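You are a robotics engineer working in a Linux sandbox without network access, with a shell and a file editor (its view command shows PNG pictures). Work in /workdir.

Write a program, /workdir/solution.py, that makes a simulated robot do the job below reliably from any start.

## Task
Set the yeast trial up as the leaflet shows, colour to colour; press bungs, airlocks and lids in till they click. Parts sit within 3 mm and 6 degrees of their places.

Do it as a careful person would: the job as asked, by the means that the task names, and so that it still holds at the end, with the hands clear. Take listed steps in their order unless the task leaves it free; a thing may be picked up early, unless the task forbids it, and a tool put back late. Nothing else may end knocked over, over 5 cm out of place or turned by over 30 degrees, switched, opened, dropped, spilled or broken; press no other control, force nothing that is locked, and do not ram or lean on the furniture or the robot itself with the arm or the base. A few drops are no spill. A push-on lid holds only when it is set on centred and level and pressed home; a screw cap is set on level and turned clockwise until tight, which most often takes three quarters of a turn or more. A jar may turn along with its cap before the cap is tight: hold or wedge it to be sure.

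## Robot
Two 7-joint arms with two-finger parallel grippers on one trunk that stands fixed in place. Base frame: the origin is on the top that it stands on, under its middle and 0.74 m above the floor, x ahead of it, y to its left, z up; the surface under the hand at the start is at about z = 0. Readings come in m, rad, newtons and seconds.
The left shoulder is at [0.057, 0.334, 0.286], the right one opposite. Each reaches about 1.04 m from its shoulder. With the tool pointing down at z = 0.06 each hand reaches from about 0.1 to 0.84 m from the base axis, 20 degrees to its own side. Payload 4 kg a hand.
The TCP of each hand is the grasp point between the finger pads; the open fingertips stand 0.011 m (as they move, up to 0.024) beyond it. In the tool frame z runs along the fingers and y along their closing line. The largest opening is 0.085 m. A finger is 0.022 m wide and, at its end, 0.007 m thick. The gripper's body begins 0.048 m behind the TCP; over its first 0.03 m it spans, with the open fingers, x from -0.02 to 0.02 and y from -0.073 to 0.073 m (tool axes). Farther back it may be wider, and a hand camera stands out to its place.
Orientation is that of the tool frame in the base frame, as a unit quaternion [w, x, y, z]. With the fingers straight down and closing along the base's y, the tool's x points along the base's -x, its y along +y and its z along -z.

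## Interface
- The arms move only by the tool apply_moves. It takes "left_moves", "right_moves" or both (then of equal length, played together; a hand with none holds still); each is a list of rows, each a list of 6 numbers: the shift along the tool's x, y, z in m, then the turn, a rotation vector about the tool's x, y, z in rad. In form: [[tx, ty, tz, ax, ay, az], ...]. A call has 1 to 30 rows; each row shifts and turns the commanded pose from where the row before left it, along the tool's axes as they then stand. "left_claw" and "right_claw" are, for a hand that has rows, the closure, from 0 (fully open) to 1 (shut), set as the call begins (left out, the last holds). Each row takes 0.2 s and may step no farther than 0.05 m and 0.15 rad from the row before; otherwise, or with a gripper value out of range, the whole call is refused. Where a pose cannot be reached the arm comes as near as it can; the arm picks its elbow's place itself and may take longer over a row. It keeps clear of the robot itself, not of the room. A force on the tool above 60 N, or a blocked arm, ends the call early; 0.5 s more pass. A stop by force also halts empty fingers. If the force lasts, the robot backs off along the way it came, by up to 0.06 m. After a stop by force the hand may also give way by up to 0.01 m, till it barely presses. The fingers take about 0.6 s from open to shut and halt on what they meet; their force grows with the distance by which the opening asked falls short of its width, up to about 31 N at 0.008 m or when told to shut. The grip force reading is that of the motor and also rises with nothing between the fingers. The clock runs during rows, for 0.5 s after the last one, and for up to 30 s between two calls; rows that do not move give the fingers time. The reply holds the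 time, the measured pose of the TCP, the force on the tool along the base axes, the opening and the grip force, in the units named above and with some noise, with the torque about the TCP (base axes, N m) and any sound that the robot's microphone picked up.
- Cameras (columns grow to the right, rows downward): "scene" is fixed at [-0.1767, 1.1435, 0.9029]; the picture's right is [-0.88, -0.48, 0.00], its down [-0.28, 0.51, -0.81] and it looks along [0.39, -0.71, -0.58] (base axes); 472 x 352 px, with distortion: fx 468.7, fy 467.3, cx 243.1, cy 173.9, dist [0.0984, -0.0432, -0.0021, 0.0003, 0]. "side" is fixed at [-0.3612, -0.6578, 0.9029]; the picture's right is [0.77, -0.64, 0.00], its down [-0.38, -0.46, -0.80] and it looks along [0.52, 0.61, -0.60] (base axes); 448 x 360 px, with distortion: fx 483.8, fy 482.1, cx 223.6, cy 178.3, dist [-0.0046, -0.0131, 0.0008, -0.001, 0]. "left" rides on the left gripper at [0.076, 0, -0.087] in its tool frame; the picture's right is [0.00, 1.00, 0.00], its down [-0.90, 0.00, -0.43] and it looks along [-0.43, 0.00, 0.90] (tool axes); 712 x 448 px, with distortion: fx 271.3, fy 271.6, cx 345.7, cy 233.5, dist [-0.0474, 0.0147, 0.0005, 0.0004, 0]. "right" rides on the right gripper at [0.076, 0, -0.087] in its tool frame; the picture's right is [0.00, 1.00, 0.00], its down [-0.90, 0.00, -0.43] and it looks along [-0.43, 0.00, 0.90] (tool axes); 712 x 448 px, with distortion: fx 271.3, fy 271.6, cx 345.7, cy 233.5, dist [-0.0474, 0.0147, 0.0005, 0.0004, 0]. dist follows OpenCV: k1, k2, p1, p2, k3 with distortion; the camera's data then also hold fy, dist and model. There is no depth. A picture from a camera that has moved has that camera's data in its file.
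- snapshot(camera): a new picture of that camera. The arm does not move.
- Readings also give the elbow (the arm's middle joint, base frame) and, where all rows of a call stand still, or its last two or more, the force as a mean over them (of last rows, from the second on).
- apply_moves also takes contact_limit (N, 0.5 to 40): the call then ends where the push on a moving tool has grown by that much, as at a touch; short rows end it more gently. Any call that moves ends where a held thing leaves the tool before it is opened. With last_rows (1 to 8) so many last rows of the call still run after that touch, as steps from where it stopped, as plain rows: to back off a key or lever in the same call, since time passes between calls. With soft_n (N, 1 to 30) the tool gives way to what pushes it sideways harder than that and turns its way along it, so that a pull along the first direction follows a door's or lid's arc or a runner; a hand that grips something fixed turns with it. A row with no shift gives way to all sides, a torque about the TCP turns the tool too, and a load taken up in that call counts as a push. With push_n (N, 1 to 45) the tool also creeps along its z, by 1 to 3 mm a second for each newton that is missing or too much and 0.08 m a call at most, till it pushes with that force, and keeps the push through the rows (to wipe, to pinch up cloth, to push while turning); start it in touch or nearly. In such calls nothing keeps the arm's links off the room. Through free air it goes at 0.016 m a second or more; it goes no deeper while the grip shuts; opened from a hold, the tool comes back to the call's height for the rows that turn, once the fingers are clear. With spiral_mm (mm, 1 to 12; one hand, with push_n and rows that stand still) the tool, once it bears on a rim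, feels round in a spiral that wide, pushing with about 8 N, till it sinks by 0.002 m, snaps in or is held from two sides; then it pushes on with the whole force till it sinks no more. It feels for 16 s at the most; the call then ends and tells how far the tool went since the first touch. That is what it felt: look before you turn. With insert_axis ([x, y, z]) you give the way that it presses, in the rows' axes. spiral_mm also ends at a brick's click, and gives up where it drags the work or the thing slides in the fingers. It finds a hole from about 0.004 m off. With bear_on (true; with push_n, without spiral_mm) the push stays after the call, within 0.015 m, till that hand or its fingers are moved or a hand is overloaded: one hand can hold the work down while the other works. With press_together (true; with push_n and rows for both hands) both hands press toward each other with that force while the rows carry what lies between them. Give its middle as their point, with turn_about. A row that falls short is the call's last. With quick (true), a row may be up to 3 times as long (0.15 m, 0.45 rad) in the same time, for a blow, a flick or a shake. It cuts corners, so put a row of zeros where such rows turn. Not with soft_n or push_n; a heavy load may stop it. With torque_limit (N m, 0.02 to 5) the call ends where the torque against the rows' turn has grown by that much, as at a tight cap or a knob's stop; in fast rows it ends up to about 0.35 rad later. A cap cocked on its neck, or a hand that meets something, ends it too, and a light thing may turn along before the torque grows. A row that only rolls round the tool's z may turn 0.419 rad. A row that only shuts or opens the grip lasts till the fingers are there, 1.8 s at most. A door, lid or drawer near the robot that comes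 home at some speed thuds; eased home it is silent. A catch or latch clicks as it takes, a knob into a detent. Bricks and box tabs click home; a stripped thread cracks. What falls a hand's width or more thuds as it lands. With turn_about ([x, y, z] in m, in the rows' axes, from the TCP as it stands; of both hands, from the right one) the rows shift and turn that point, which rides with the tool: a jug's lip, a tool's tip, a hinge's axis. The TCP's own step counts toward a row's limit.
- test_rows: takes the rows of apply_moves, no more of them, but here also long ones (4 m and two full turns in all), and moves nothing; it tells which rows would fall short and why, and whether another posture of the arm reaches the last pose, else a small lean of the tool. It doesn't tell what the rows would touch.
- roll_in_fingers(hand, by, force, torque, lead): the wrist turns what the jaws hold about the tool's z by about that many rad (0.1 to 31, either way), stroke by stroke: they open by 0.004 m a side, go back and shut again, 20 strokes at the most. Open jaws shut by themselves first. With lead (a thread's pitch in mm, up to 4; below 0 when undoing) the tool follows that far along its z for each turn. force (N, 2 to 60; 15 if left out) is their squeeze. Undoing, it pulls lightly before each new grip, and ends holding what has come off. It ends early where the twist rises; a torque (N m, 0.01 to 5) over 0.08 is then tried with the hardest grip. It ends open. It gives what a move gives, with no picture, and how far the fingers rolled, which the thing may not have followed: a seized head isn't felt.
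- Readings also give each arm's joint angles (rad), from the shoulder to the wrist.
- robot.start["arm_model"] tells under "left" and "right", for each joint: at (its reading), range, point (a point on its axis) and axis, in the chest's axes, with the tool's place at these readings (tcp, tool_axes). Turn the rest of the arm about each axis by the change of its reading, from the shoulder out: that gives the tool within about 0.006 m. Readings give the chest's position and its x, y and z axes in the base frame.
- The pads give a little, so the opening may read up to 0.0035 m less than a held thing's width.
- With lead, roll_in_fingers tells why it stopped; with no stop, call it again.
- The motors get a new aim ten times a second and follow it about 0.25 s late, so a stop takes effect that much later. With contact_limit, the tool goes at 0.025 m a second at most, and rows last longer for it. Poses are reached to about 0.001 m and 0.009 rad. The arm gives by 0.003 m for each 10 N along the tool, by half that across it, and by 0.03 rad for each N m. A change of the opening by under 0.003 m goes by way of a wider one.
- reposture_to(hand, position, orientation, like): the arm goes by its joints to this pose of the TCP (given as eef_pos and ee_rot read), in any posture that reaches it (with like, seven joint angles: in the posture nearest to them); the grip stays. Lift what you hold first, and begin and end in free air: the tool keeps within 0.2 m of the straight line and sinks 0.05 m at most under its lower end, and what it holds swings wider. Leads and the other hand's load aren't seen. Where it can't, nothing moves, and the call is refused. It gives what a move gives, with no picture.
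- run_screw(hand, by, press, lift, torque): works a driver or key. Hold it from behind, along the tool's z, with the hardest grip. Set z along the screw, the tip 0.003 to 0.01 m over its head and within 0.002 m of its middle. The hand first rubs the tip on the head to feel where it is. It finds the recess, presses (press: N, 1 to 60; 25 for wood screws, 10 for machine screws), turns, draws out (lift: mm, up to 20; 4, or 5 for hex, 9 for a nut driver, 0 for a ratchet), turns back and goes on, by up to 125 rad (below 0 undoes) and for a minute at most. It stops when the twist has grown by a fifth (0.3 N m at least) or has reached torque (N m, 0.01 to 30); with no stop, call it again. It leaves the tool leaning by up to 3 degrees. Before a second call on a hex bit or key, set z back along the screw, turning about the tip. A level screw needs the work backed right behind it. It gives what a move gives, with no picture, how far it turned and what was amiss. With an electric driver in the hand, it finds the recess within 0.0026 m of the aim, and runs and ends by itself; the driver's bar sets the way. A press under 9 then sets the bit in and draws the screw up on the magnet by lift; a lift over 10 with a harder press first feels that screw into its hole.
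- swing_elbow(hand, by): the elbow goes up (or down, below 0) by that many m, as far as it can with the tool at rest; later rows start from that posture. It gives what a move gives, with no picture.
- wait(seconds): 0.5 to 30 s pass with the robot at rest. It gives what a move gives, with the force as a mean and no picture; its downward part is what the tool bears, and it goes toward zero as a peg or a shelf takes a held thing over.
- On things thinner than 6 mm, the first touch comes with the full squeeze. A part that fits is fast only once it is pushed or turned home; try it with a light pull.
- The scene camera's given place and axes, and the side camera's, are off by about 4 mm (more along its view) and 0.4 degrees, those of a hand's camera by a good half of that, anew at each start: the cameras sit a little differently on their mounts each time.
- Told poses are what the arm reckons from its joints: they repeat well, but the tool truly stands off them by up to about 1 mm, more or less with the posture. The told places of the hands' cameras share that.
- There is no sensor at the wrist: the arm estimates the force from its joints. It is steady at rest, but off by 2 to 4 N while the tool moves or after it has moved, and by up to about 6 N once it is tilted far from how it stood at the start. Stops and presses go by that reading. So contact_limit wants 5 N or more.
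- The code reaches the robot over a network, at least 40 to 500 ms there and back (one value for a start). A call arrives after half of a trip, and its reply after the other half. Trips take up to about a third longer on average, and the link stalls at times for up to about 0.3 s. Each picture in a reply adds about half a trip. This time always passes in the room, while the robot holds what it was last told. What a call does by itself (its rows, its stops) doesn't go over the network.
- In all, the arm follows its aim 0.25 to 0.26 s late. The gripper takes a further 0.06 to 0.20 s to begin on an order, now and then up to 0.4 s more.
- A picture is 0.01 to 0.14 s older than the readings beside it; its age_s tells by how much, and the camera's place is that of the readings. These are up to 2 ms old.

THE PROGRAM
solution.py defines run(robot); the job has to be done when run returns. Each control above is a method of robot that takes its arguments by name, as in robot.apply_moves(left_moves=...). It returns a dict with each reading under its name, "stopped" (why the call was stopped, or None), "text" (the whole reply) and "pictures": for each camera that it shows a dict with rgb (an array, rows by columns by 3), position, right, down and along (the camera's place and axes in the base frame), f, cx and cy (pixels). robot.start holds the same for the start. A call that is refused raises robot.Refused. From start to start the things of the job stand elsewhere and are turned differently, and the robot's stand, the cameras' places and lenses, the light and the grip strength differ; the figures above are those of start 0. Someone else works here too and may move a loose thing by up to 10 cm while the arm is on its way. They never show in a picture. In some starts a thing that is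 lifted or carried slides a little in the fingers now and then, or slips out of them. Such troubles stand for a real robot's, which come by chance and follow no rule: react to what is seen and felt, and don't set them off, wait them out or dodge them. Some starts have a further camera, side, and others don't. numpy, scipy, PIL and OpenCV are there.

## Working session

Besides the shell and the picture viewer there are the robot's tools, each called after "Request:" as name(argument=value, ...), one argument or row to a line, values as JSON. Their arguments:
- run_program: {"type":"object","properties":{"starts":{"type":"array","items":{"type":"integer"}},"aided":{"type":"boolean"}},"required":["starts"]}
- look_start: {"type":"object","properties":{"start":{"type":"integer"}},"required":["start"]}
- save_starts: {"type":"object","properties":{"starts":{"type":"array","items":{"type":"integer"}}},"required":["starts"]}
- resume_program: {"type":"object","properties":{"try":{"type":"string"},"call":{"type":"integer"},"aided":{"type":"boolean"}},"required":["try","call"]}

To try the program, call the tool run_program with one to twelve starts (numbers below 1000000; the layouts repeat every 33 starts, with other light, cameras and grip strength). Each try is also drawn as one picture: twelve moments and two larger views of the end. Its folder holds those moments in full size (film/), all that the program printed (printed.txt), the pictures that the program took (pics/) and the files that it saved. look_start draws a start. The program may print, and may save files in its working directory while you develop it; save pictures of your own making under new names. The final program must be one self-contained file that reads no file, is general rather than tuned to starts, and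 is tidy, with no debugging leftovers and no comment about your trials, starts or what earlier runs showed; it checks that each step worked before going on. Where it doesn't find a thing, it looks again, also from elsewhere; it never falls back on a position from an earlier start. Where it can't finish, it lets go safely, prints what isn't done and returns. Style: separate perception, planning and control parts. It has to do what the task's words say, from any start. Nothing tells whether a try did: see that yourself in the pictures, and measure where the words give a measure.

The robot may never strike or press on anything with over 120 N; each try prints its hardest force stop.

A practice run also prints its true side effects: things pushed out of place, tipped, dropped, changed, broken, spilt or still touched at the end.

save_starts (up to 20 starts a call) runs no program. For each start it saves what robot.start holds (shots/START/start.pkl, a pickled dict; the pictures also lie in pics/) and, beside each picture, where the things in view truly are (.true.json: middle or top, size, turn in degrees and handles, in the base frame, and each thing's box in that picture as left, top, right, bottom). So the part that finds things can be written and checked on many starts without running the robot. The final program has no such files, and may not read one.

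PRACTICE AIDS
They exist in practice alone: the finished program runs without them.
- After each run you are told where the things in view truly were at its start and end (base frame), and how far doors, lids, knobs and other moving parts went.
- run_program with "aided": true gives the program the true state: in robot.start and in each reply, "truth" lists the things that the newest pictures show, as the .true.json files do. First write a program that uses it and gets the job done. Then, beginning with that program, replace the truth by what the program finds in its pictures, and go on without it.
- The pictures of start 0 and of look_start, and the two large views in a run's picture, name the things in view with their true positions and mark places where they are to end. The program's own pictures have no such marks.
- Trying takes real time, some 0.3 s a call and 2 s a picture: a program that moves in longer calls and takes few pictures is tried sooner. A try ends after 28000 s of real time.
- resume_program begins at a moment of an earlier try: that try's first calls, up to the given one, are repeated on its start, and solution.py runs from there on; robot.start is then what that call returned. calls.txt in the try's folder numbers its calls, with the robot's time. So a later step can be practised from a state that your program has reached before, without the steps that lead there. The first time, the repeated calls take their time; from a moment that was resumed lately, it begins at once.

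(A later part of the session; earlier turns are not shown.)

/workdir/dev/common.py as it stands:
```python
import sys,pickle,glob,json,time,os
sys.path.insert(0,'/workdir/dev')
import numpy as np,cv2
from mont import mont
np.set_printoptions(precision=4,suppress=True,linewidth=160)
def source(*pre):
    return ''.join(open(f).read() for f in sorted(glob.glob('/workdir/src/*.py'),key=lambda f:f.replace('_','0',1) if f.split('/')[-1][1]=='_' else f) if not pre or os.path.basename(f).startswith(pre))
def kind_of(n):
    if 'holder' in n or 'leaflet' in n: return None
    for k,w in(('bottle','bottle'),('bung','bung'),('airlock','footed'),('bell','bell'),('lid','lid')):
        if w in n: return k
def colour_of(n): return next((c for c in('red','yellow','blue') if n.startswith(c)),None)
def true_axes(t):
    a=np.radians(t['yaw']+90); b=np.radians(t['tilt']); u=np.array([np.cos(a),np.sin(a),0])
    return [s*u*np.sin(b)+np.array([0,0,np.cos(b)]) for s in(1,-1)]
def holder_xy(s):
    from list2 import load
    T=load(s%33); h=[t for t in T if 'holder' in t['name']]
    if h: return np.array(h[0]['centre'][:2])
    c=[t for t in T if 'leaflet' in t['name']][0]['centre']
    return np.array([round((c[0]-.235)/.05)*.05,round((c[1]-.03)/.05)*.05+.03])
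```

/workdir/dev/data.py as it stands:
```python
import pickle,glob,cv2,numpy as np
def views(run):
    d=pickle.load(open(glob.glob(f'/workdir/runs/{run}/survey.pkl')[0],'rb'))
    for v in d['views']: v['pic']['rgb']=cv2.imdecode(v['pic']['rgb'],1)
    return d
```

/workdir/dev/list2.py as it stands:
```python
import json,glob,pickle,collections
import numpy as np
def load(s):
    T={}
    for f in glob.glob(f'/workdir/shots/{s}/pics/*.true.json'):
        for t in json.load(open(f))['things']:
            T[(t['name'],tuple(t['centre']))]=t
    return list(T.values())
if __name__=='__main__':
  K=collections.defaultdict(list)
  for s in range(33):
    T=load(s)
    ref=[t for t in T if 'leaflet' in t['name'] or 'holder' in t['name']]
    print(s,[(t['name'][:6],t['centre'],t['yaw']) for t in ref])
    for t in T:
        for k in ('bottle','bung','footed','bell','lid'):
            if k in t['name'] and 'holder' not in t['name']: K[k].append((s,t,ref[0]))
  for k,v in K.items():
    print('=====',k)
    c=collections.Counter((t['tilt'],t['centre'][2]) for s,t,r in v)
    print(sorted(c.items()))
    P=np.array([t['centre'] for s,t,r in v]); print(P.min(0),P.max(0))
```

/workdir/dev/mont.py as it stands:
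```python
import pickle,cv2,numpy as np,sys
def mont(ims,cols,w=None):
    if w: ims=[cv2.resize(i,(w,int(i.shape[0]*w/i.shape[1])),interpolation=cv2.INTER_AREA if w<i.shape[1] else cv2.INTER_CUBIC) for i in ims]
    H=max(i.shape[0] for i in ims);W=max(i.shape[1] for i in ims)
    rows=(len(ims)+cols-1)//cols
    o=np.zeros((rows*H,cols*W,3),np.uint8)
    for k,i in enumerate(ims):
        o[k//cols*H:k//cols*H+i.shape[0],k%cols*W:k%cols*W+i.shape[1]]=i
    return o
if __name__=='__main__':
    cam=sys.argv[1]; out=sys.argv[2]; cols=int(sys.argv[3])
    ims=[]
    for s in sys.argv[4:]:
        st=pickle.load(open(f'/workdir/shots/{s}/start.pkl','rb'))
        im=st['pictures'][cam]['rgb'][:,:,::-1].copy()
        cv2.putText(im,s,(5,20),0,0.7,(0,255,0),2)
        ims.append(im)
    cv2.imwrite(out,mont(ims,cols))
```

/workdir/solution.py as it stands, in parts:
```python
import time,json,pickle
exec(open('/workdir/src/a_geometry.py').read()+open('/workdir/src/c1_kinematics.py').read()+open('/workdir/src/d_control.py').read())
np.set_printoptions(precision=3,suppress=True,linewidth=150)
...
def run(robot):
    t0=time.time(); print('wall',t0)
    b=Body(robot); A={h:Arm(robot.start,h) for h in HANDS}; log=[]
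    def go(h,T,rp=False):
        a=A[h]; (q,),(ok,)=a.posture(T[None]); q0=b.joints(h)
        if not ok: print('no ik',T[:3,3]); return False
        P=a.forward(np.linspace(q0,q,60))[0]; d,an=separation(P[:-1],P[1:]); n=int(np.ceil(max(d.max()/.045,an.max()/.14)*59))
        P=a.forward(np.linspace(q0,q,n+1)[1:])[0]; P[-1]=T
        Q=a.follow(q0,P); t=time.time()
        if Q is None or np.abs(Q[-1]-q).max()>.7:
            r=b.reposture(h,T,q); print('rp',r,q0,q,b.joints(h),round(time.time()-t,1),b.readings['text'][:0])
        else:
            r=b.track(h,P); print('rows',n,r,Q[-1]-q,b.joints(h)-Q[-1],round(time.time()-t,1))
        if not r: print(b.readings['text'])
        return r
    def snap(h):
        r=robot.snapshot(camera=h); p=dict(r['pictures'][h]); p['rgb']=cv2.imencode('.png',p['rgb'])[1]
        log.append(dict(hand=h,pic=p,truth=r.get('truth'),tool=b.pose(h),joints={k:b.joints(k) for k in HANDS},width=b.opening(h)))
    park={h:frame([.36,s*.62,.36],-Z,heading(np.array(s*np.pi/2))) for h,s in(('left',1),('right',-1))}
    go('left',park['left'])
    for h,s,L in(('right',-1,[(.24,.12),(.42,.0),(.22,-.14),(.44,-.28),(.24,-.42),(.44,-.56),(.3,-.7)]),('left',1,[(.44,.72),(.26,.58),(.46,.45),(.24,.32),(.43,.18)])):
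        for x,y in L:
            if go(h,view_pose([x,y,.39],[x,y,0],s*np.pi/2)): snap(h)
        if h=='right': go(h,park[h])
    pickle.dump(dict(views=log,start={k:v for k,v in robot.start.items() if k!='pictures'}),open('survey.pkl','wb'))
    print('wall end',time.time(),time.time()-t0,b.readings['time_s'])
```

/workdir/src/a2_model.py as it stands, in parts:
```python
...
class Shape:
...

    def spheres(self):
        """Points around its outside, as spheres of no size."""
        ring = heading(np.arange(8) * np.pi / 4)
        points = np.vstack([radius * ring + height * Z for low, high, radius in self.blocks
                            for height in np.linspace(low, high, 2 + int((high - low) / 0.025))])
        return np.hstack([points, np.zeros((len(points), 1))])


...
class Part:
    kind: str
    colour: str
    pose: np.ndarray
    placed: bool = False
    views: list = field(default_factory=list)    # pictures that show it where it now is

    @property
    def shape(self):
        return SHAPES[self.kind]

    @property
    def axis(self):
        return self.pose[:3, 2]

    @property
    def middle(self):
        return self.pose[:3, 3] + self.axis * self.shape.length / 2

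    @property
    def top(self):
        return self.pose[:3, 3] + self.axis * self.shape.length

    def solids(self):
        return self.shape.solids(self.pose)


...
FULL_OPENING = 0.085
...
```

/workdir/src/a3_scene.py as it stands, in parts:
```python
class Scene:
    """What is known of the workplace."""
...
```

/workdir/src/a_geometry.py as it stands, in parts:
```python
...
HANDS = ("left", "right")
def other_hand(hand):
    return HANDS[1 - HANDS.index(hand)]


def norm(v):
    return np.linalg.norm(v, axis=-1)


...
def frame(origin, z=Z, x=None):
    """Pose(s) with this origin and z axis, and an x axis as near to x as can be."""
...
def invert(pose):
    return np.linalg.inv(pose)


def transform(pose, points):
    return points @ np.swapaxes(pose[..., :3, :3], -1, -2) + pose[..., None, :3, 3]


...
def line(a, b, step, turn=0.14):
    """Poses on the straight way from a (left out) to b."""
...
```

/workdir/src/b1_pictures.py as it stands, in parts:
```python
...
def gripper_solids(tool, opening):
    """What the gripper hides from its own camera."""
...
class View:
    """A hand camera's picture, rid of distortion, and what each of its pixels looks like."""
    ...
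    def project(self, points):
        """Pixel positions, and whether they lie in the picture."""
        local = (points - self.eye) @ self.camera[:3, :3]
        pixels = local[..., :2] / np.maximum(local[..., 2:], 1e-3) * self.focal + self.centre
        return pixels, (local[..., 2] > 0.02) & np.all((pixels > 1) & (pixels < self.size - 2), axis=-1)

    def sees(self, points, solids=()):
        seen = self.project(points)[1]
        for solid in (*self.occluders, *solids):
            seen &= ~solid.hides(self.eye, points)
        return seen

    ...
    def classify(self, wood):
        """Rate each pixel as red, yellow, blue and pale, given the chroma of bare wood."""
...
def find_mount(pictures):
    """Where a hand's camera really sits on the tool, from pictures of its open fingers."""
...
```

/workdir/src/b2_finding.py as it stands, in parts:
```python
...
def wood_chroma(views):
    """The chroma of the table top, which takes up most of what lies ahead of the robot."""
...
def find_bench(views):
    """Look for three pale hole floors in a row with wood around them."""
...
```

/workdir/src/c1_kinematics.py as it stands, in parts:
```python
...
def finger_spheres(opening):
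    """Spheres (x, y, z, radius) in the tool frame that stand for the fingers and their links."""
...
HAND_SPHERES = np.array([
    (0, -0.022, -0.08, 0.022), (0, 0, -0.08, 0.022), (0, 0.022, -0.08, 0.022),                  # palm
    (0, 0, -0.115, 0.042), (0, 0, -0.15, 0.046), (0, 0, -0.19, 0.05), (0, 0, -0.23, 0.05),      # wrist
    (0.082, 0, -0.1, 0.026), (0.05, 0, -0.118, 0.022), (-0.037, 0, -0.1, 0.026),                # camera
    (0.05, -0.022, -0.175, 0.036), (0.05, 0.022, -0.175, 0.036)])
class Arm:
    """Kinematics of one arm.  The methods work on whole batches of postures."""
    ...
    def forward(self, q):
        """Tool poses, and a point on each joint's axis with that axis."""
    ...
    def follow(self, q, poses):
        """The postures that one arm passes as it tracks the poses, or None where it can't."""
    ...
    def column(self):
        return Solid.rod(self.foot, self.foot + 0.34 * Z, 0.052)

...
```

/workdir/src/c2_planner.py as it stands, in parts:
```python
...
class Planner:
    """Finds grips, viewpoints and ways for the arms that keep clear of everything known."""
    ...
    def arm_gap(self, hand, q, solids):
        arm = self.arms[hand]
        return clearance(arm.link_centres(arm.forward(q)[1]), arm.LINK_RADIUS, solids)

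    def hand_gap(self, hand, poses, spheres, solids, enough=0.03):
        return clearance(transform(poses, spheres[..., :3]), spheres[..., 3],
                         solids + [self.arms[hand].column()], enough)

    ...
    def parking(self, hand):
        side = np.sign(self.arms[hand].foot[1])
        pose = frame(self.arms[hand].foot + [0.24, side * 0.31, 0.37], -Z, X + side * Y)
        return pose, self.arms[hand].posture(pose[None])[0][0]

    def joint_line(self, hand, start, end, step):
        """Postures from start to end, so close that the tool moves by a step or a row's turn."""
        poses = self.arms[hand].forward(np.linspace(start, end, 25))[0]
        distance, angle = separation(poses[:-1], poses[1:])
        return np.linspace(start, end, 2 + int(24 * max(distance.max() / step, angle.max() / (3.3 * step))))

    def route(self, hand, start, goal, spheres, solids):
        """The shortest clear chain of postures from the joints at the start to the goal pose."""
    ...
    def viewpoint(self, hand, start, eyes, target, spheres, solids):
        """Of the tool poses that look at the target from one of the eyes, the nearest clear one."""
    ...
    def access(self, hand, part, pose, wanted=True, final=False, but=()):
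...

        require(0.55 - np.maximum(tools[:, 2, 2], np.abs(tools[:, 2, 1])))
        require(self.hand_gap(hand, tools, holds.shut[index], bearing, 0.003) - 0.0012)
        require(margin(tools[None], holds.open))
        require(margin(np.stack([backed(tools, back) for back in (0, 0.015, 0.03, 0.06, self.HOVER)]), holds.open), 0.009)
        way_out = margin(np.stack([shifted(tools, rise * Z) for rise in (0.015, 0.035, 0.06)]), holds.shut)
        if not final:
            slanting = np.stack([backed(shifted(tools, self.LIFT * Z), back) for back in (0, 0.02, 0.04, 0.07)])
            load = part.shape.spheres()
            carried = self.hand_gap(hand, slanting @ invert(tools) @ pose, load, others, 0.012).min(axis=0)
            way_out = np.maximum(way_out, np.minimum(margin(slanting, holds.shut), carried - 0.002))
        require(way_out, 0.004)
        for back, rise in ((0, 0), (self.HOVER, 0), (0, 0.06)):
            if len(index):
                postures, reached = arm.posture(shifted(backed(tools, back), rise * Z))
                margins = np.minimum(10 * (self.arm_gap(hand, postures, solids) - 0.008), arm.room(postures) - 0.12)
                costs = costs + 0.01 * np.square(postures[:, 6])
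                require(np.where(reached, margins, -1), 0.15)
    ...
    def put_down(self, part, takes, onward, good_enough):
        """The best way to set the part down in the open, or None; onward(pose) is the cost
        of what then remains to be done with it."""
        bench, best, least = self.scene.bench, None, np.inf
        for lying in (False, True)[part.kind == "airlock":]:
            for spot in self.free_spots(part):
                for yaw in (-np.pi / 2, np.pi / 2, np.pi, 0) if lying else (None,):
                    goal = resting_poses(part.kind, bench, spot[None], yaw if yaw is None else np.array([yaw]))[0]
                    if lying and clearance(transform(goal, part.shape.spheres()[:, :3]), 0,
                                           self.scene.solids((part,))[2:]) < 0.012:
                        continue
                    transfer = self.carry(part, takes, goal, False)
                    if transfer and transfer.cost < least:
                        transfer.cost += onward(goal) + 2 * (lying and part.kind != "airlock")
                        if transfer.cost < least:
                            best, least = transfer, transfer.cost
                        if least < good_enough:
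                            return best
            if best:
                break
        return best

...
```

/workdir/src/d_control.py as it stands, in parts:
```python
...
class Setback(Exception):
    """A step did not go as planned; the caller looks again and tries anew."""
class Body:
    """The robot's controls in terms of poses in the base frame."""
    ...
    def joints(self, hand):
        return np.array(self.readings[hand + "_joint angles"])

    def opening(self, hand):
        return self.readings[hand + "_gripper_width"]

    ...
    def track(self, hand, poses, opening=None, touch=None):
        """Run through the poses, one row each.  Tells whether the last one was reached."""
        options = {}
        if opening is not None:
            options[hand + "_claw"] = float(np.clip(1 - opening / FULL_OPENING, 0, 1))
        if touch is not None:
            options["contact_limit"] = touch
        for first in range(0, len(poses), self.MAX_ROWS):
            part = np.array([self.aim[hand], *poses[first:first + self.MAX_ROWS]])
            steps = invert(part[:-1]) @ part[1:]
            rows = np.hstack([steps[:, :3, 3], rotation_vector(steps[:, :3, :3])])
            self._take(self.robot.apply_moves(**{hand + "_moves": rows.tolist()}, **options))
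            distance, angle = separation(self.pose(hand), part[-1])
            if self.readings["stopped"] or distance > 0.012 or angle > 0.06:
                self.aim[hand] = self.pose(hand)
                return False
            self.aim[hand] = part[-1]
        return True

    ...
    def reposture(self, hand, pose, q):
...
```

```bash
cd /workdir; python3 - <<'E'
p='/workdir/src/d_control.py'; s=open(p).read()
s=s.replace('''        for first in range(0, len(poses), self.MAX_ROWS):
''','''        poses = np.concatenate([line(a, b, 0.048, 0.146) for a, b in zip([self.aim[hand], *poses], poses)])
        for first in range(0, len(poses), self.MAX_ROWS):
''')
s+='''class Mover:
    """Takes the hands from place to place, one at a time, around everything known."""

    def __init__(self, body, planner):
        self.body, self.planner = body, planner
        self.loads = {}    # hand: the part that it holds, and that part's pose on the tool
        self.parked = set()

    def spheres(self, hand, opening=None):
        """What rides on the tool, with the fingers as they are and as they are about to be."""
        spheres = [HAND_SPHERES, finger_spheres(self.body.opening(hand))]
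        if opening is not None:
            spheres.append(finger_spheres(opening))
        if hand in self.loads:
            part, pose = self.loads[hand]
            spheres.append(part.shape.spheres(pose))
        return np.vstack(spheres)

    def surroundings(self, hand, but=()):
        held = [part for part, _ in self.loads.values()]
        return self.planner.surroundings(hand, (*held, *but), self.body.joints(other_hand(hand)))

    def engage(self, hand):
        """Get the other arm out of this one's way."""
        if other_hand(hand) not in self.parked:
            self.park(other_hand(hand))
        self.parked.discard(hand)

    def park(self, hand):
        self.travel(hand, self.planner.parking(hand)[0])
        self.parked.add(hand)

    def travel(self, hand, goal, opening=None):
        body, planner, arm = self.body, self.planner, self.planner.arms[hand]
        solids = self.surroundings(hand)
        posture = q = body.joints(hand)
        chain = planner.route(hand, q, goal, self.spheres(hand, opening), solids)
        if chain is None:
            raise Setback("found no clear way")
        rows = []
        for pose, next_posture in chain:
            poses = [*arm.forward(planner.joint_line(hand, posture, next_posture, 0.04))[0][1:-1], pose]
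            posture, passed = next_posture, arm.follow(q, poses)
            if (passed is not None and np.abs(passed[-1] - posture).max() < 0.45
                    and planner.arm_gap(hand, passed, solids).min() > 0.004):
                rows, q = rows + poses, passed[-1]
                continue
            if (rows and not body.track(hand, rows)) or not body.reposture(hand, pose, posture):
                raise Setback("the arm was stopped on its way")
            rows, q = [], body.joints(hand)
        if (rows or opening is not None) and not body.track(hand, rows or [goal], opening):
            raise Setback("the arm was stopped on its way")

    def aim_camera(self, hand, eyes, target):
        """Bring the hand's camera to one of the eyes, facing the target.  Tells whether it could."""
        self.engage(hand)
        pose = self.planner.viewpoint(hand, self.body.joints(hand), eyes, target,
                                      self.spheres(hand, FULL_OPENING), self.surroundings(hand))
        if pose is not None:
            self.travel(hand, pose, FULL_OPENING)
        return pose is not None


'''
open(p,'w').write(s)
p='/workdir/src/a2_model.py'; s=open(p).read()
s=s.replace("def spheres(self):","def spheres(self, pose):").replace("return np.hstack([points, np.zeros((len(points), 1))])","return np.hstack([transform(pose, points), np.zeros((len(points), 1))])")
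open(p,'w').write(s)
p='/workdir/src/c2_planner.py'; s=open(p).read()
s=s.replace('''            load = part.shape.spheres()
            carried = self.hand_gap(hand, slanting @ invert(tools) @ pose, load, others, 0.012).min(axis=0)''','''            carried = self.hand_gap(hand, slanting @ invert(tools), part.shape.spheres(pose), others, 0.012).min(axis=0)''')
s=s.replace("transform(goal, part.shape.spheres()[:, :3]), 0,","part.shape.spheres(goal)[:, :3], 0,")
s+='\n\n'
open(p,'w').write(s)
E
cat > dev/survey1.py <<'E'
import sys,os
os.environ['OPENBLAS_NUM_THREADS']='1'
sys.path.insert(0,'/workdir/dev')
from common import source,time,pickle
exec(source('a','c','d'))
def run(robot):
    t0=time.time()
    b=Body(robot); A={h:Arm(robot.start,h) for h in HANDS}; S=Scene(); P=Planner(A,S); M=Mover(b,P); log=[]
    rp=b.reposture; n=[]
    def rep(h,T,q):
        t=b.readings['time_s']; q0=b.joints(h); r=rp(h,T,q); n.append((h[0],r,round(float(np.abs(q-q0).max()),1),round(b.readings['time_s']-t,1),round(float(np.abs(b.joints(h)-q).max()),2))); return r
    b.reposture=rep
    def snap(h):
        r=robot.snapshot(camera=h); p=dict(r['pictures'][h]); p['rgb']=cv2.imencode('.png',p['rgb'])[1]
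        log.append(dict(hand=h,pic=p,truth=r.get('truth'),tool=b.pose(h),joints={k:b.joints(k) for k in HANDS},width=b.opening(h)))
    for h,L in(('right',[(.2,.1),(.44,.0),(.2,-.12),(.44,-.24),(.22,-.36),(.44,-.48),(.26,-.62)]),('left',[(.46,.68),(.24,.58),(.46,.45),(.22,.34),(.44,.22)])):
        for x,y in L:
            try:
                if M.aim_camera(h,np.array([[x,y,.39],[x,y,.44],[x-.04,y,.42]]),np.array([x,y,0])): snap(h)
                else: print('noview',x,y)
            except Setback as e: print(x,y,e,b.readings['stopped'])
    pickle.dump(dict(views=log,start={k:v for k,v in robot.start.items() if k!='pictures'}),open('survey.pkl','wb'))
    print(n,round(time.time()-t0),b.readings['time_s'])
E
cp dev/survey1.py solution.py; python3 -c "import solution"
```

```text
(no output)
```

Request:
run_program(
  starts=[4,5,9,12,19,20,21,24],
  aided=true,
)

```text
start 4: the program ran to its end; ended at 48 s after 27 calls; force stops 0; side effects: none; picture: runs/011_start4/film.png
truly, at the start (base frame, m): red-labelled trial bottle middle [0.234, 0.371, 0.08], turned -177.0 degrees; airlock bell middle [0.177, -0.32, 0.03], turned 158.0 degrees; yellow-labelled trial bottle middle [0.236, 0.218, 0.08], turned -155.0 degrees; airlock bell middle [0.318, -0.212, 0.03], turned -72.0 degrees; blue-labelled trial bottle middle [0.396, 0.547, 0.028], turned 177.0 degrees; airlock bell middle [0.457, -0.21, 0.03], turned -179.0 degrees; red bung middle [0.256, 0.297, 0.027], turned 12.0 degrees; red-footed airlock middle [0.216, -0.406, 0.044], turned 97.0 degrees; red airlock lid middle [0.51, -0.142, 0.016], turned 124.0 degrees; yellow bung middle [0.496, 0.117, 0.027], turned 122.0 degrees; yellow-footed airlock middle [0.388, -0.324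, 0.028], turned -161.0 degrees; yellow airlock lid middle [0.284, -0.292, 0.019], turned 178.0 degrees; blue bung middle [0.235, 0.014, 0.027], turned -51.0 degrees; blue-footed airlock middle [0.252, -0.189, 0.028], turned -5.0 degrees; blue airlock lid middle [0.167, -0.206, 0.015], turned -46.0 degrees; yeast trial leaflet middle [0.637, 0.03, 0.233], turned -90.0 degrees
truly, at the end (base frame, m): red-labelled trial bottle middle [0.234, 0.371, 0.08], turned -177.0 degrees; airlock bell middle [0.177, -0.32, 0.03], turned 158.0 degrees; yellow-labelled trial bottle middle [0.236, 0.218, 0.08], turned -155.0 degrees; airlock bell middle [0.318, -0.212, 0.03], turned -72.0 degrees; blue-labelled trial bottle middle [0.396, 0.547, 0.028], turned 177.0 degrees; airlock bell middle [0.457, -0.21, 0.03], turned -179.0 degrees; red-footed airlock middle [0.216, -0.406, 0.044], turned 97.0 degrees; red airlock lid middle [0.51, -0.142, 0.016], turned 124.0 degrees; yellow bung middle [0.496, 0.117, 0.027], turned 122.0 degrees; yellow-footed airlock middle [0.388, -0.324, 0.028], turned -161.0 degrees; yellow airlock lid middle [0.284, -0.292, 0.019], turned 178.0 degrees; blue bung middle [0.235, 0.014, 0.027], turned -51.0 degrees; blue-footed airlock middle [0.252, -0.189, 0.028], turned -5.0 degrees; blue airlock lid middle [0.167, -0.206, 0.015], turned -46.0 degrees; yeast trial leaflet middle [0.637, 0.03, 0.233], turned -90.0 degrees; bottle holder middle [0.4, 0.03, 0.031], turned -90.0 degrees
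truly, parts that move: door lever turns from 0 (shut) to 40 (open) degrees: -0 at the start, -0 to -0 on the way, -0 at the end
[('r', np.True_, 2.3, 7.9, 0.05), ('l', np.True_, 0.9, 3.6, 0.03)] 72 47.8

start 5: the program ran to its end; ended at 43 s after 27 calls; force stops 0; side effects: none; picture: runs/011_start5/film.png
truly, at the start (base frame, m): red-labelled trial bottle middle [0.276, 0.146, 0.08], turned -15.0 degrees; airlock bell middle [0.305, 0.206, 0.03], turned 156.0 degrees; yellow-labelled trial bottle middle [0.474, 0.418, 0.08], turned -60.0 degrees; airlock bell middle [0.346, -0.27, 0.03], turned -142.0 degrees; blue-labelled trial bottle middle [0.303, 0.553, 0.08], turned 146.0 degrees; airlock bell middle [0.492, 0.023, 0.03], turned 134.0 degrees; red bung middle [0.401, 0.581, 0.012], turned 180.0 degrees; red-footed airlock middle [0.166, 0.023, 0.044], turned 32.0 degrees; red airlock lid middle [0.496, -0.273, 0.019], turned 127.0 degrees; yellow bung middle [0.534, 0.559, 0.012], turned 122.0 degrees; yellow-footed airlock middle [0.2, -0.059, 0.028], turned -21.0 degrees; yellow airlock lid middle [0.18, -0.136, 0.019], turned -101.0 degrees; blue bung middle [0.489, 0.273, 0.027], turned -96.0 degrees; blue-footed airlock middle [0.296, 0.014, 0.028], turned -105.0 degrees; blue airlock lid middle [0.229, 0.068, 0.019], turned 120.0 degrees; yeast trial leaflet middle [0.635, 0.126, 0.233], turned -88.0 degrees
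truly, at the end (base frame, m): red-labelled trial bottle middle [0.276, 0.146, 0.08], turned -15.0 degrees; airlock bell middle [0.305, 0.206, 0.03], turned 156.0 degrees; yellow-labelled trial bottle middle [0.474, 0.418, 0.08], turned -60.0 degrees; airlock bell middle [0.346, -0.27, 0.03], turned -142.0 degrees; blue-labelled trial bottle middle [0.303, 0.553, 0.08], turned 146.0 degrees; airlock bell middle [0.492, 0.023, 0.03], turned 134.0 degrees; red bung middle [0.401, 0.581, 0.012], turned 180.0 degrees; red-footed airlock middle [0.166, 0.023, 0.044], turned 32.0 degrees; red airlock lid middle [0.496, -0.273, 0.019], turned 127.0 degrees; yellow bung middle [0.534, 0.559, 0.012], turned 122.0 degrees; yellow-footed airlock middle [0.2, -0.059, 0.028], turned -21.0 degrees; yellow airlock lid middle [0.18, -0.136, 0.019], turned -101.0 degrees; blue bung middle [0.489, 0.273, 0.027], turned -96.0 degrees; blue-footed airlock middle [0.296, 0.014, 0.028], turned -105.0 degrees; blue airlock lid middle [0.229, 0.068, 0.019], turned 120.0 degrees; yeast trial leaflet middle [0.635, 0.126, 0.233], turned -88.0 degrees
truly, parts that move: door lever turns from 0 (shut) to 40 (open) degrees: -0 at the start, -0 to -0 on the way, -0 at the end
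[('r', np.True_, 2.3, 7.6, 0.04), ('l', np.True_, 0.9, 3.4, 0.02)] 69 43.0

start 9: the program ran to its end; ended at 53 s after 28 calls; force stops 0; side effects: none; picture: runs/011_start9/film.png
truly, at the start (base frame, m): red-labelled trial bottle middle [0.192, 0.129, 0.08], turned -120.0 degrees; airlock bell middle [0.256, -0.022, 0.03], turned 139.0 degrees; yellow-labelled trial bottle middle [0.547, 0.402, 0.028], turned 92.0 degrees; airlock bell middle [0.434, -0.297, 0.03], turned 38.0 degrees; blue-labelled trial bottle middle [0.225, 0.223, 0.08], turned -102.0 degrees; airlock bell middle [0.357, -0.202, 0.03], turned 46.0 degrees; red bung middle [0.365, 0.295, 0.027], turned 149.0 degrees; red-footed airlock middle [0.138, -0.137, 0.028], turned -34.0 degrees; red airlock lid middle [0.141, -0.425, 0.019], turned 58.0 degrees; yellow bung middle [0.226, -0.069, 0.027], turned -60.0 degrees; yellow-footed airlock middle [0.436, -0.009, 0.028], turned 164.0 degrees; yellow airlock lid middle [0.446, -0.144, 0.019], turned 114.0 degrees; blue bung middle [0.397, 0.195, 0.027], turned 41.0 degrees; blue-footed airlock middle [0.344, -0.26, 0.028], turned -89.0 degrees; blue airlock lid middle [0.443, -0.412, 0.019], turned 81.0 degrees; yeast trial leaflet middle [0.596, -0.024, 0.233], turned -91.0 degrees
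truly, at the end (base frame, m): red-labelled trial bottle middle [0.192, 0.129, 0.08], turned -120.0 degrees; airlock bell middle [0.256, -0.022, 0.03], turned 139.0 degrees; yellow-labelled trial bottle middle [0.547, 0.402, 0.028], turned 92.0 degrees; airlock bell middle [0.434, -0.297, 0.03], turned 38.0 degrees; blue-labelled trial bottle middle [0.225, 0.223, 0.08], turned -102.0 degrees; airlock bell middle [0.357, -0.202, 0.03], turned 46.0 degrees; red bung middle [0.365, 0.295, 0.027], turned 149.0 degrees; red-footed airlock middle [0.138, -0.137, 0.028], turned -34.0 degrees; red airlock lid middle [0.141, -0.425, 0.019], turned 58.0 degrees; yellow bung middle [0.226, -0.069, 0.027], turned -60.0 degrees; yellow-footed airlock middle [0.436, -0.009, 0.028], turned 164.0 degrees; yellow airlock lid middle [0.446, -0.144, 0.019], turned 114.0 degrees; blue bung middle [0.397, 0.195, 0.027], turned 41.0 degrees; blue-footed airlock middle [0.344, -0.26, 0.028], turned -89.0 degrees; blue airlock lid middle [0.443, -0.412, 0.019], turned 81.0 degrees; yeast trial leaflet middle [0.596, -0.024, 0.233], turned -91.0 degrees
truly, parts that move: door lever turns from 0 (shut) to 40 (open) degrees: -0 at the start, -0 to -0 on the way, -0 at the end
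[('l', np.True_, 2.1, 7.0, 0.01), ('r', np.True_, 2.2, 7.7, 0.05), ('l', np.True_, 1.0, 4.1, 0.01), ('l', np.True_, 0.8, 3.6, 0.03)] 61 52.5

start 12: the program ran to its end; ended at 52 s after 28 calls; force stops 0; side effects: none; picture: runs/011_start12/film.png
truly, at the start (base frame, m): red-labelled trial bottle middle [0.27, 0.072, 0.08], turned -154.0 degrees; airlock bell middle [0.484, 0.1, 0.03], turned 112.0 degrees; yellow-labelled trial bottle middle [0.254, 0.172, 0.08], turned -138.0 degrees; airlock bell middle [0.534, -0.356, 0.018], turned 12.0 degrees; blue-labelled trial bottle middle [0.263, 0.301, 0.08], turned -76.0 degrees; airlock bell middle [0.478, -0.021, 0.03], turned 156.0 degrees; red bung middle [0.429, 0.398, 0.027], turned -102.0 degrees; red-footed airlock middle [0.39, -0.417, 0.044], turned -178.0 degrees; red airlock lid middle [0.185, -0.202, 0.019], turned 62.0 degrees; yellow bung middle [0.527, 0.301, 0.012], turned 95.0 degrees; yellow-footed airlock middle [0.284, -0.168, 0.028], turned 80.0 degrees; yellow airlock lid middle [0.247, -0.07, 0.019], turned 139.0 degrees; blue bung middle [0.497, 0.245, 0.027], turned 20.0 degrees; blue-footed airlock middle [0.226, -0.259, 0.028], turned 89.0 degrees; blue airlock lid middle [0.368, -0.312, 0.019], turned -103.0 degrees; yeast trial leaflet middle [0.633, 0.04, 0.233], turned -89.0 degrees
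truly, at the end (base frame, m): red-labelled trial bottle middle [0.27, 0.072, 0.08], turned -154.0 degrees; airlock bell middle [0.484, 0.1, 0.03], turned 112.0 degrees; yellow-labelled trial bottle middle [0.254, 0.172, 0.08], turned -138.0 degrees; airlock bell middle [0.534, -0.356, 0.018], turned 12.0 degrees; blue-labelled trial bottle middle [0.263, 0.301, 0.08], turned -76.0 degrees; airlock bell middle [0.478, -0.021, 0.03], turned 156.0 degrees; red bung middle [0.429, 0.398, 0.027], turned -102.0 degrees; red-footed airlock middle [0.39, -0.417, 0.044], turned -178.0 degrees; red airlock lid middle [0.185, -0.202, 0.019], turned 62.0 degrees; yellow bung middle [0.527, 0.301, 0.012], turned 95.0 degrees; yellow-footed airlock middle [0.284, -0.168, 0.028], turned 80.0 degrees; yellow airlock lid middle [0.247, -0.07, 0.019], turned 139.0 degrees; blue bung middle [0.497, 0.245, 0.027], turned 20.0 degrees; blue-footed airlock middle [0.226, -0.259, 0.028], turned 89.0 degrees; blue airlock lid middle [0.368, -0.312, 0.019], turned -103.0 degrees; yeast trial leaflet middle [0.633, 0.04, 0.233], turned -89.0 degrees
[('l', np.True_, 2.5, 7.2, 0.02), ('r', np.True_, 2.5, 8.9, 0.05), ('l', np.True_, 1.0, 3.8, 0.01), ('l', np.True_, 0.8, 3.4, 0.02)] 59 52.0

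start 19: the program ran to its end; ended at 43 s after 27 calls; force stops 0; side effects: none; picture: runs/011_start19/film.png
truly, at the start (base frame, m): red-labelled trial bottle middle [0.277, 0.411, 0.08], turned 159.0 degrees; airlock bell middle [0.265, 0.147, 0.03], turned -25.0 degrees; yellow-labelled trial bottle middle [0.613, 0.436, 0.028], turned -88.0 degrees; airlock bell middle [0.451, -0.379, 0.03], turned -170.0 degrees; blue-labelled trial bottle middle [0.216, 0.025, 0.08], turned -70.0 degrees; airlock bell middle [0.31, 0.006, 0.03], turned -162.0 degrees; red bung middle [0.457, 0.412, 0.027], turned -174.0 degrees; red-footed airlock middle [0.413, -0.197, 0.028], turned -92.0 degrees; red airlock lid middle [0.348, -0.228, 0.019], turned 43.0 degrees; yellow bung middle [0.49, -0.01, 0.027], turned -178.0 degrees; yellow-footed airlock middle [0.257, -0.185, 0.028], turned 165.0 degrees; yellow airlock lid middle [0.35, -0.398, 0.019], turned 78.0 degrees; blue bung middle [0.188, 0.109, 0.027], turned -38.0 degrees; blue-footed airlock middle [0.22, -0.355, 0.028], turned 153.0 degrees; blue airlock lid middle [0.51, 0.057, 0.017], turned 139.0 degrees; bottle holder middle [0.4, 0.03, 0.031], turned -90.0 degrees
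truly, at the end (base frame, m): red-labelled trial bottle middle [0.277, 0.411, 0.08], turned 159.0 degrees; airlock bell middle [0.265, 0.147, 0.03], turned -25.0 degrees; yellow-labelled trial bottle middle [0.613, 0.436, 0.028], turned -88.0 degrees; airlock bell middle [0.451, -0.379, 0.03], turned -170.0 degrees; blue-labelled trial bottle middle [0.216, 0.025, 0.08], turned -70.0 degrees; airlock bell middle [0.31, 0.006, 0.03], turned -162.0 degrees; red bung middle [0.457, 0.412, 0.027], turned -174.0 degrees; red-footed airlock middle [0.413, -0.197, 0.028], turned -92.0 degrees; red airlock lid middle [0.348, -0.228, 0.019], turned 43.0 degrees; yellow bung middle [0.49, -0.01, 0.027], turned -178.0 degrees; yellow-footed airlock middle [0.257, -0.185, 0.028], turned 165.0 degrees; yellow airlock lid middle [0.35, -0.398, 0.019], turned 78.0 degrees; blue bung middle [0.188, 0.109, 0.027], turned -38.0 degrees; blue-footed airlock middle [0.22, -0.355, 0.028], turned 153.0 degrees; blue airlock lid middle [0.51, 0.057, 0.017], turned 139.0 degrees; yeast trial leaflet middle [0.639, 0.031, 0.233], turned -92.0 degrees
[('r', np.True_, 2.3, 7.4, 0.03), ('l', np.True_, 0.8, 2.8, 0.03)] 55 42.4

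start 20: the program ran to its end; ended at 49 s after 29 calls; force stops 0; side effects: none; picture: runs/011_start20/film.png
truly, at the start (base frame, m): red-labelled trial bottle middle [0.485, 0.454, 0.08], turned 178.0 degrees; airlock bell middle [0.528, -0.215, 0.01], turned -85.0 degrees; yellow-labelled trial bottle middle [0.345, 0.607, 0.08], turned 54.0 degrees; airlock bell middle [0.297, -0.063, 0.03], turned -13.0 degrees; blue-labelled trial bottle middle [0.44, 0.38, 0.08], turned -90.0 degrees; airlock bell middle [0.304, -0.278, 0.018], turned -133.0 degrees; red bung middle [0.225, 0.335, 0.027], turned -78.0 degrees; red-footed airlock middle [0.427, -0.211, 0.028], turned 60.0 degrees; red airlock lid middle [0.349, -0.091, 0.019], turned -131.0 degrees; yellow bung middle [0.314, 0.202, 0.027], turned 1.0 degrees; yellow-footed airlock middle [0.516, -0.157, 0.044], turned -4.0 degrees; yellow airlock lid middle [0.28, 0.105, 0.019], turned -2.0 degrees; blue bung middle [0.303, 0.467, 0.027], turned 95.0 degrees; blue-footed airlock middle [0.495, 0.007, 0.028], turned 94.0 degrees; blue airlock lid middle [0.169, 0.215, 0.016], turned -169.0 degrees; yeast trial leaflet middle [0.633, 0.174, 0.233], turned -92.0 degrees
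truly, at the end (base frame, m): red-labelled trial bottle middle [0.485, 0.454, 0.08], turned 178.0 degrees; airlock bell middle [0.528, -0.215, 0.01], turned -85.0 degrees; yellow-labelled trial bottle middle [0.345, 0.607, 0.08], turned 54.0 degrees; airlock bell middle [0.297, -0.063, 0.03], turned -13.0 degrees; blue-labelled trial bottle middle [0.44, 0.38, 0.08], turned -90.0 degrees; airlock bell middle [0.304, -0.278, 0.018], turned -133.0 degrees; red bung middle [0.225, 0.335, 0.027], turned -78.0 degrees; red-footed airlock middle [0.427, -0.211, 0.028], turned 60.0 degrees; red airlock lid middle [0.349, -0.091, 0.019], turned -131.0 degrees; yellow bung middle [0.314, 0.202, 0.027], turned 1.0 degrees; yellow-footed airlock middle [0.516, -0.157, 0.044], turned -4.0 degrees; yellow airlock lid middle [0.28, 0.105, 0.019], turned -2.0 degrees; blue bung middle [0.303, 0.467, 0.027], turned 95.0 degrees; blue-footed airlock middle [0.495, 0.007, 0.028], turned 94.0 degrees; blue airlock lid middle [0.169, 0.215, 0.016], turned -169.0 degrees; yeast trial leaflet middle [0.633, 0.174, 0.233], turned -92.0 degrees
truly, parts that move: door lever turns from 0 (shut) to 40 (open) degrees: -0 at the start, -0 to -0 on the way, -0 at the end
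[('r', np.True_, 0.6, 3.5, 0.01), ('l', np.True_, 0.9, 4.0, 0.01), ('l', np.True_, 0.8, 3.5, 0.04)] 70 48.2

start 21: the program ran to its end; ended at 49 s after 27 calls; force stops 0; side effects: none; picture: runs/011_start21/film.png
truly, at the start (base frame, m): red-labelled trial bottle middle [0.192, 0.342, 0.08], turned 46.0 degrees; airlock bell middle [0.162, 0.066, 0.03], turned -4.0 degrees; yellow-labelled trial bottle middle [0.379, 0.605, 0.028], turned 2.0 degrees; airlock bell middle [0.268, -0.24, 0.03], turned 41.0 degrees; blue-labelled trial bottle middle [0.283, 0.49, 0.08], turned 47.0 degrees; airlock bell middle [0.382, -0.378, 0.01], turned 0.0 degrees; red bung middle [0.227, 0.253, 0.027], turned -30.0 degrees; red-footed airlock middle [0.445, -0.001, 0.028], turned -22.0 degrees; red airlock lid middle [0.225, -0.186, 0.019], turned -157.0 degrees; yellow bung middle [0.37, 0.433, 0.027], turned 89.0 degrees; yellow-footed airlock middle [0.221, -0.053, 0.028], turned 44.0 degrees; yellow airlock lid middle [0.116, -0.013, 0.014], turned -103.0 degrees; blue bung middle [0.435, 0.433, 0.027], turned -69.0 degrees; blue-footed airlock middle [0.289, -0.319, 0.028], turned 174.0 degrees; blue airlock lid middle [0.108, -0.201, 0.013], turned 101.0 degrees; yeast trial leaflet middle [0.581, 0.077, 0.233], turned -89.0 degrees
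truly, at the end (base frame, m): red-labelled trial bottle middle [0.192, 0.342, 0.08], turned 46.0 degrees; airlock bell middle [0.162, 0.066, 0.03], turned -4.0 degrees; yellow-labelled trial bottle middle [0.379, 0.605, 0.028], turned 2.0 degrees; airlock bell middle [0.268, -0.24, 0.03], turned 41.0 degrees; blue-labelled trial bottle middle [0.283, 0.49, 0.08], turned 47.0 degrees; airlock bell middle [0.382, -0.378, 0.01], turned 0.0 degrees; red bung middle [0.227, 0.253, 0.027], turned -30.0 degrees; red-footed airlock middle [0.445, -0.001, 0.028], turned -22.0 degrees; red airlock lid middle [0.225, -0.186, 0.019], turned -157.0 degrees; yellow bung middle [0.37, 0.433, 0.027], turned 89.0 degrees; yellow-footed airlock middle [0.221, -0.053, 0.028], turned 44.0 degrees; yellow airlock lid middle [0.116, -0.013, 0.014], turned -103.0 degrees; blue bung middle [0.435, 0.433, 0.027], turned -69.0 degrees; blue-footed airlock middle [0.289, -0.319, 0.028], turned 174.0 degrees; blue airlock lid middle [0.108, -0.201, 0.013], turned 101.0 degrees; yeast trial leaflet middle [0.581, 0.077, 0.233], turned -89.0 degrees
truly, parts that move: door lever turns from 0 (shut) to 40 (open) degrees: -0 at the start, -0 to -0 on the way, -0 at the end
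[('r', np.True_, 2.3, 7.9, 0.04), ('l', np.True_, 1.0, 3.8, 0.02)] 56 48.8

start 24: the program ran to its end; ended at 53 s after 28 calls; force stops 0; side effects: none; picture: runs/011_start24/film.png
truly, at the start (base frame, m): red-labelled trial bottle middle [0.615, 0.383, 0.028], turned -96.0 degrees; airlock bell middle [0.231, -0.174, 0.03], turned -107.0 degrees; yellow-labelled trial bottle middle [0.288, 0.496, 0.08], turned 113.0 degrees; airlock bell middle [0.156, 0.007, 0.018], turned 94.0 degrees; blue-labelled trial bottle middle [0.184, 0.118, 0.08], turned 82.0 degrees; airlock bell middle [0.364, -0.2, 0.03], turned -56.0 degrees; red bung middle [0.431, 0.459, 0.027], turned 97.0 degrees; red-footed airlock middle [0.397, -0.326, 0.028], turned 1.0 degrees; red airlock lid middle [0.271, -0.058, 0.019], turned -137.0 degrees; yellow bung middle [0.237, 0.399, 0.027], turned 176.0 degrees; yellow-footed airlock middle [0.486, -0.225, 0.028], turned -70.0 degrees; yellow airlock lid middle [0.05, -0.205, 0.007], turned 35.0 degrees; blue bung middle [0.278, 0.21, 0.027], turned -116.0 degrees; blue-footed airlock middle [0.504, -0.045, 0.028], turned 30.0 degrees; blue airlock lid middle [0.273, 0.111, 0.019], turned -107.0 degrees; bottle holder middle [0.4, 0.08, 0.031], turned -90.0 degrees
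truly, at the end (base frame, m): red-labelled trial bottle middle [0.615, 0.383, 0.028], turned -96.0 degrees; airlock bell middle [0.231, -0.174, 0.03], turned -107.0 degrees; yellow-labelled trial bottle middle [0.288, 0.496, 0.08], turned 113.0 degrees; airlock bell middle [0.156, 0.007, 0.018], turned 94.0 degrees; blue-labelled trial bottle middle [0.184, 0.118, 0.08], turned 82.0 degrees; airlock bell middle [0.364, -0.2, 0.03], turned -56.0 degrees; red bung middle [0.431, 0.459, 0.027], turned 97.0 degrees; red-footed airlock middle [0.397, -0.326, 0.028], turned 1.0 degrees; red airlock lid middle [0.271, -0.058, 0.019], turned -137.0 degrees; yellow bung middle [0.237, 0.399, 0.027], turned 176.0 degrees; yellow-footed airlock middle [0.486, -0.225, 0.028], turned -70.0 degrees; yellow airlock lid middle [0.05, -0.205, 0.007], turned 35.0 degrees; blue bung middle [0.278, 0.21, 0.027], turned -116.0 degrees; blue-footed airlock middle [0.504, -0.045, 0.028], turned 30.0 degrees; blue airlock lid middle [0.273, 0.111, 0.019], turned -107.0 degrees; yeast trial leaflet middle [0.637, 0.08, 0.233], turned -90.0 degrees
truly, parts that move: door lever turns from 0 (shut) to 40 (open) degrees: -0 at the start, -0 to -0 on the way, -0 at the end
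[('l', np.True_, 2.5, 8.1, 0.04), ('r', np.True_, 2.3, 7.8, 0.04), ('l', np.True_, 1.0, 4.0, 0.01), ('l', np.True_, 0.8, 3.5, 0.02)] 72 52.9
```

```bash
cd /workdir; rm -f dev/[abc].png; cat > dev/sv.py <<'E'
from pt import *
exec(source('a','b','c1')); G=globals()
RUNS={**{s:f'010_start{s}' for s in range(4)},**{s:f'011_start{s}' for s in(4,5,9,12,19,20,21,24)}}
def build(d):
    A={h:Arm(d['start'],h) for h in HANDS}; V=[]
    for h in HANDS:
        L=[v for v in d['views'] if v['hand']==h]; M,sup=find_mount([v['pic'] for v in L]); W=[]
        for v in L:
            p=v['pic']; tool=frame(p['position'],p['along'],p['right'])@invert(CAMERA_MOUNT)
            if os.environ.get('TOOL'): tool[:3,3]=v['tool'][:3,3]
            o=[x for x in HANDS if x!=h][0]
            W.append(View(p,tool@M,gripper_solids(tool,v['width'])+CAMERA_POST+[A[x].column() for x in HANDS]+A[o].solids(v['joints'][o])+A[h].solids(v['joints'][h])[:1])); W[-1].hand=h
        w=wood_chroma(W)
        for v in W: v.classify(w); v.wood=w
        V+=W
    return V
def get(s):
    d=loadviews(RUNS[s]); return build(d),d['views'][0]['truth']
def crop(v,P,r,k):
    u=v.project(P[None])[0][0]; x,y=int(u[0]),int(u[1]); R=int(r*271/norm(P-v.eye))
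    x0,y0=max(0,x-R),max(0,y-R); return (x0,y0,min(712,x+R),min(448,y+R))
def nearest(V,P,n): return sorted([v for v in V if v.sees(P[None])[0]],key=lambda v:norm(v.eye-P))[:n]
def boxlines(v,im,S,k=1,o=(0,0),col=(0,255,0)):
    c=np.array(list(itertools.product((-1,1),repeat=3)))
    for a in c:
        for b in c:
            if np.abs(a-b).sum()==2 and (a<=b).all():
                P=transform(S.pose,np.linspace(a,b,60)*S.half); u,ok=v.project(P)
                for p in u[ok]: cv2.circle(im,tuple(np.round(((p-o+.5)*k-.5)*16).astype(int).tolist()),8,col,-1,cv2.LINE_AA,4)
E
cat > dev/t8.py <<'E'
from sv import *
from list2 import load
print([(s,*((np.array(t['centre'][:2])-holder_xy(s))*1000).round().astype(int).tolist(),t['yaw']+90) for s in range(33) for t in load(s) if 'leaflet' in t['name']]); print([t for t in load(0) if 'leaflet' in t['name']])
ims=[]
for s in (9,21):
    V,T=get(s); B=find_bench(V)
    for v in nearest(V,transform(B.pose,np.array([[.12,-.22,.09]]))[0],2)+nearest(V,transform(B.pose,np.array([[.12,.22,.09]]))[0],1):
        im=cv2.resize(v.rgb[:,:,::-1],None,fx=1.3,fy=1.3,interpolation=cv2.INTER_CUBIC)
        for S in B.stand: boxlines(v,im,S,1.3)
        ims.append(im[:460])
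cv2.imwrite('dev/a.png',mont(ims,2))
E
python3 dev/t8.py
```

```text
[(1, 234, -7, 2.0), (2, 237, 0, 0.0), (3, 233, -12, -1.0), (4, 237, 0, 0.0), (5, 235, -4, 2.0), (6, 237, 0, 0.0), (7, 231, 1, 0.0), (8, 243, 10, 0.0), (9, 246, -4, -1.0), (10, 237, 0, -3.0), (11, 238, -5, 0.0), (12, 233, 10, 1.0), (13, 230, -1, -1.0), (14, 237, 0, 0.0), (15, 233, 11, 0.0), (16, 237, 0, 0.0), (17, 240, 10, -1.0), (20, 233, -6, -2.0), (21, 231, -3, 1.0), (23, 237, 0, 0.0), (25, 232, -5, 1.0), (26, 227, -10, 0.0), (28, 233, -4, 0.0), (29, 243, -8, 1.0), (30, 239, 12, 1.0), (32, 234, -1, -2.0)]
[]
```

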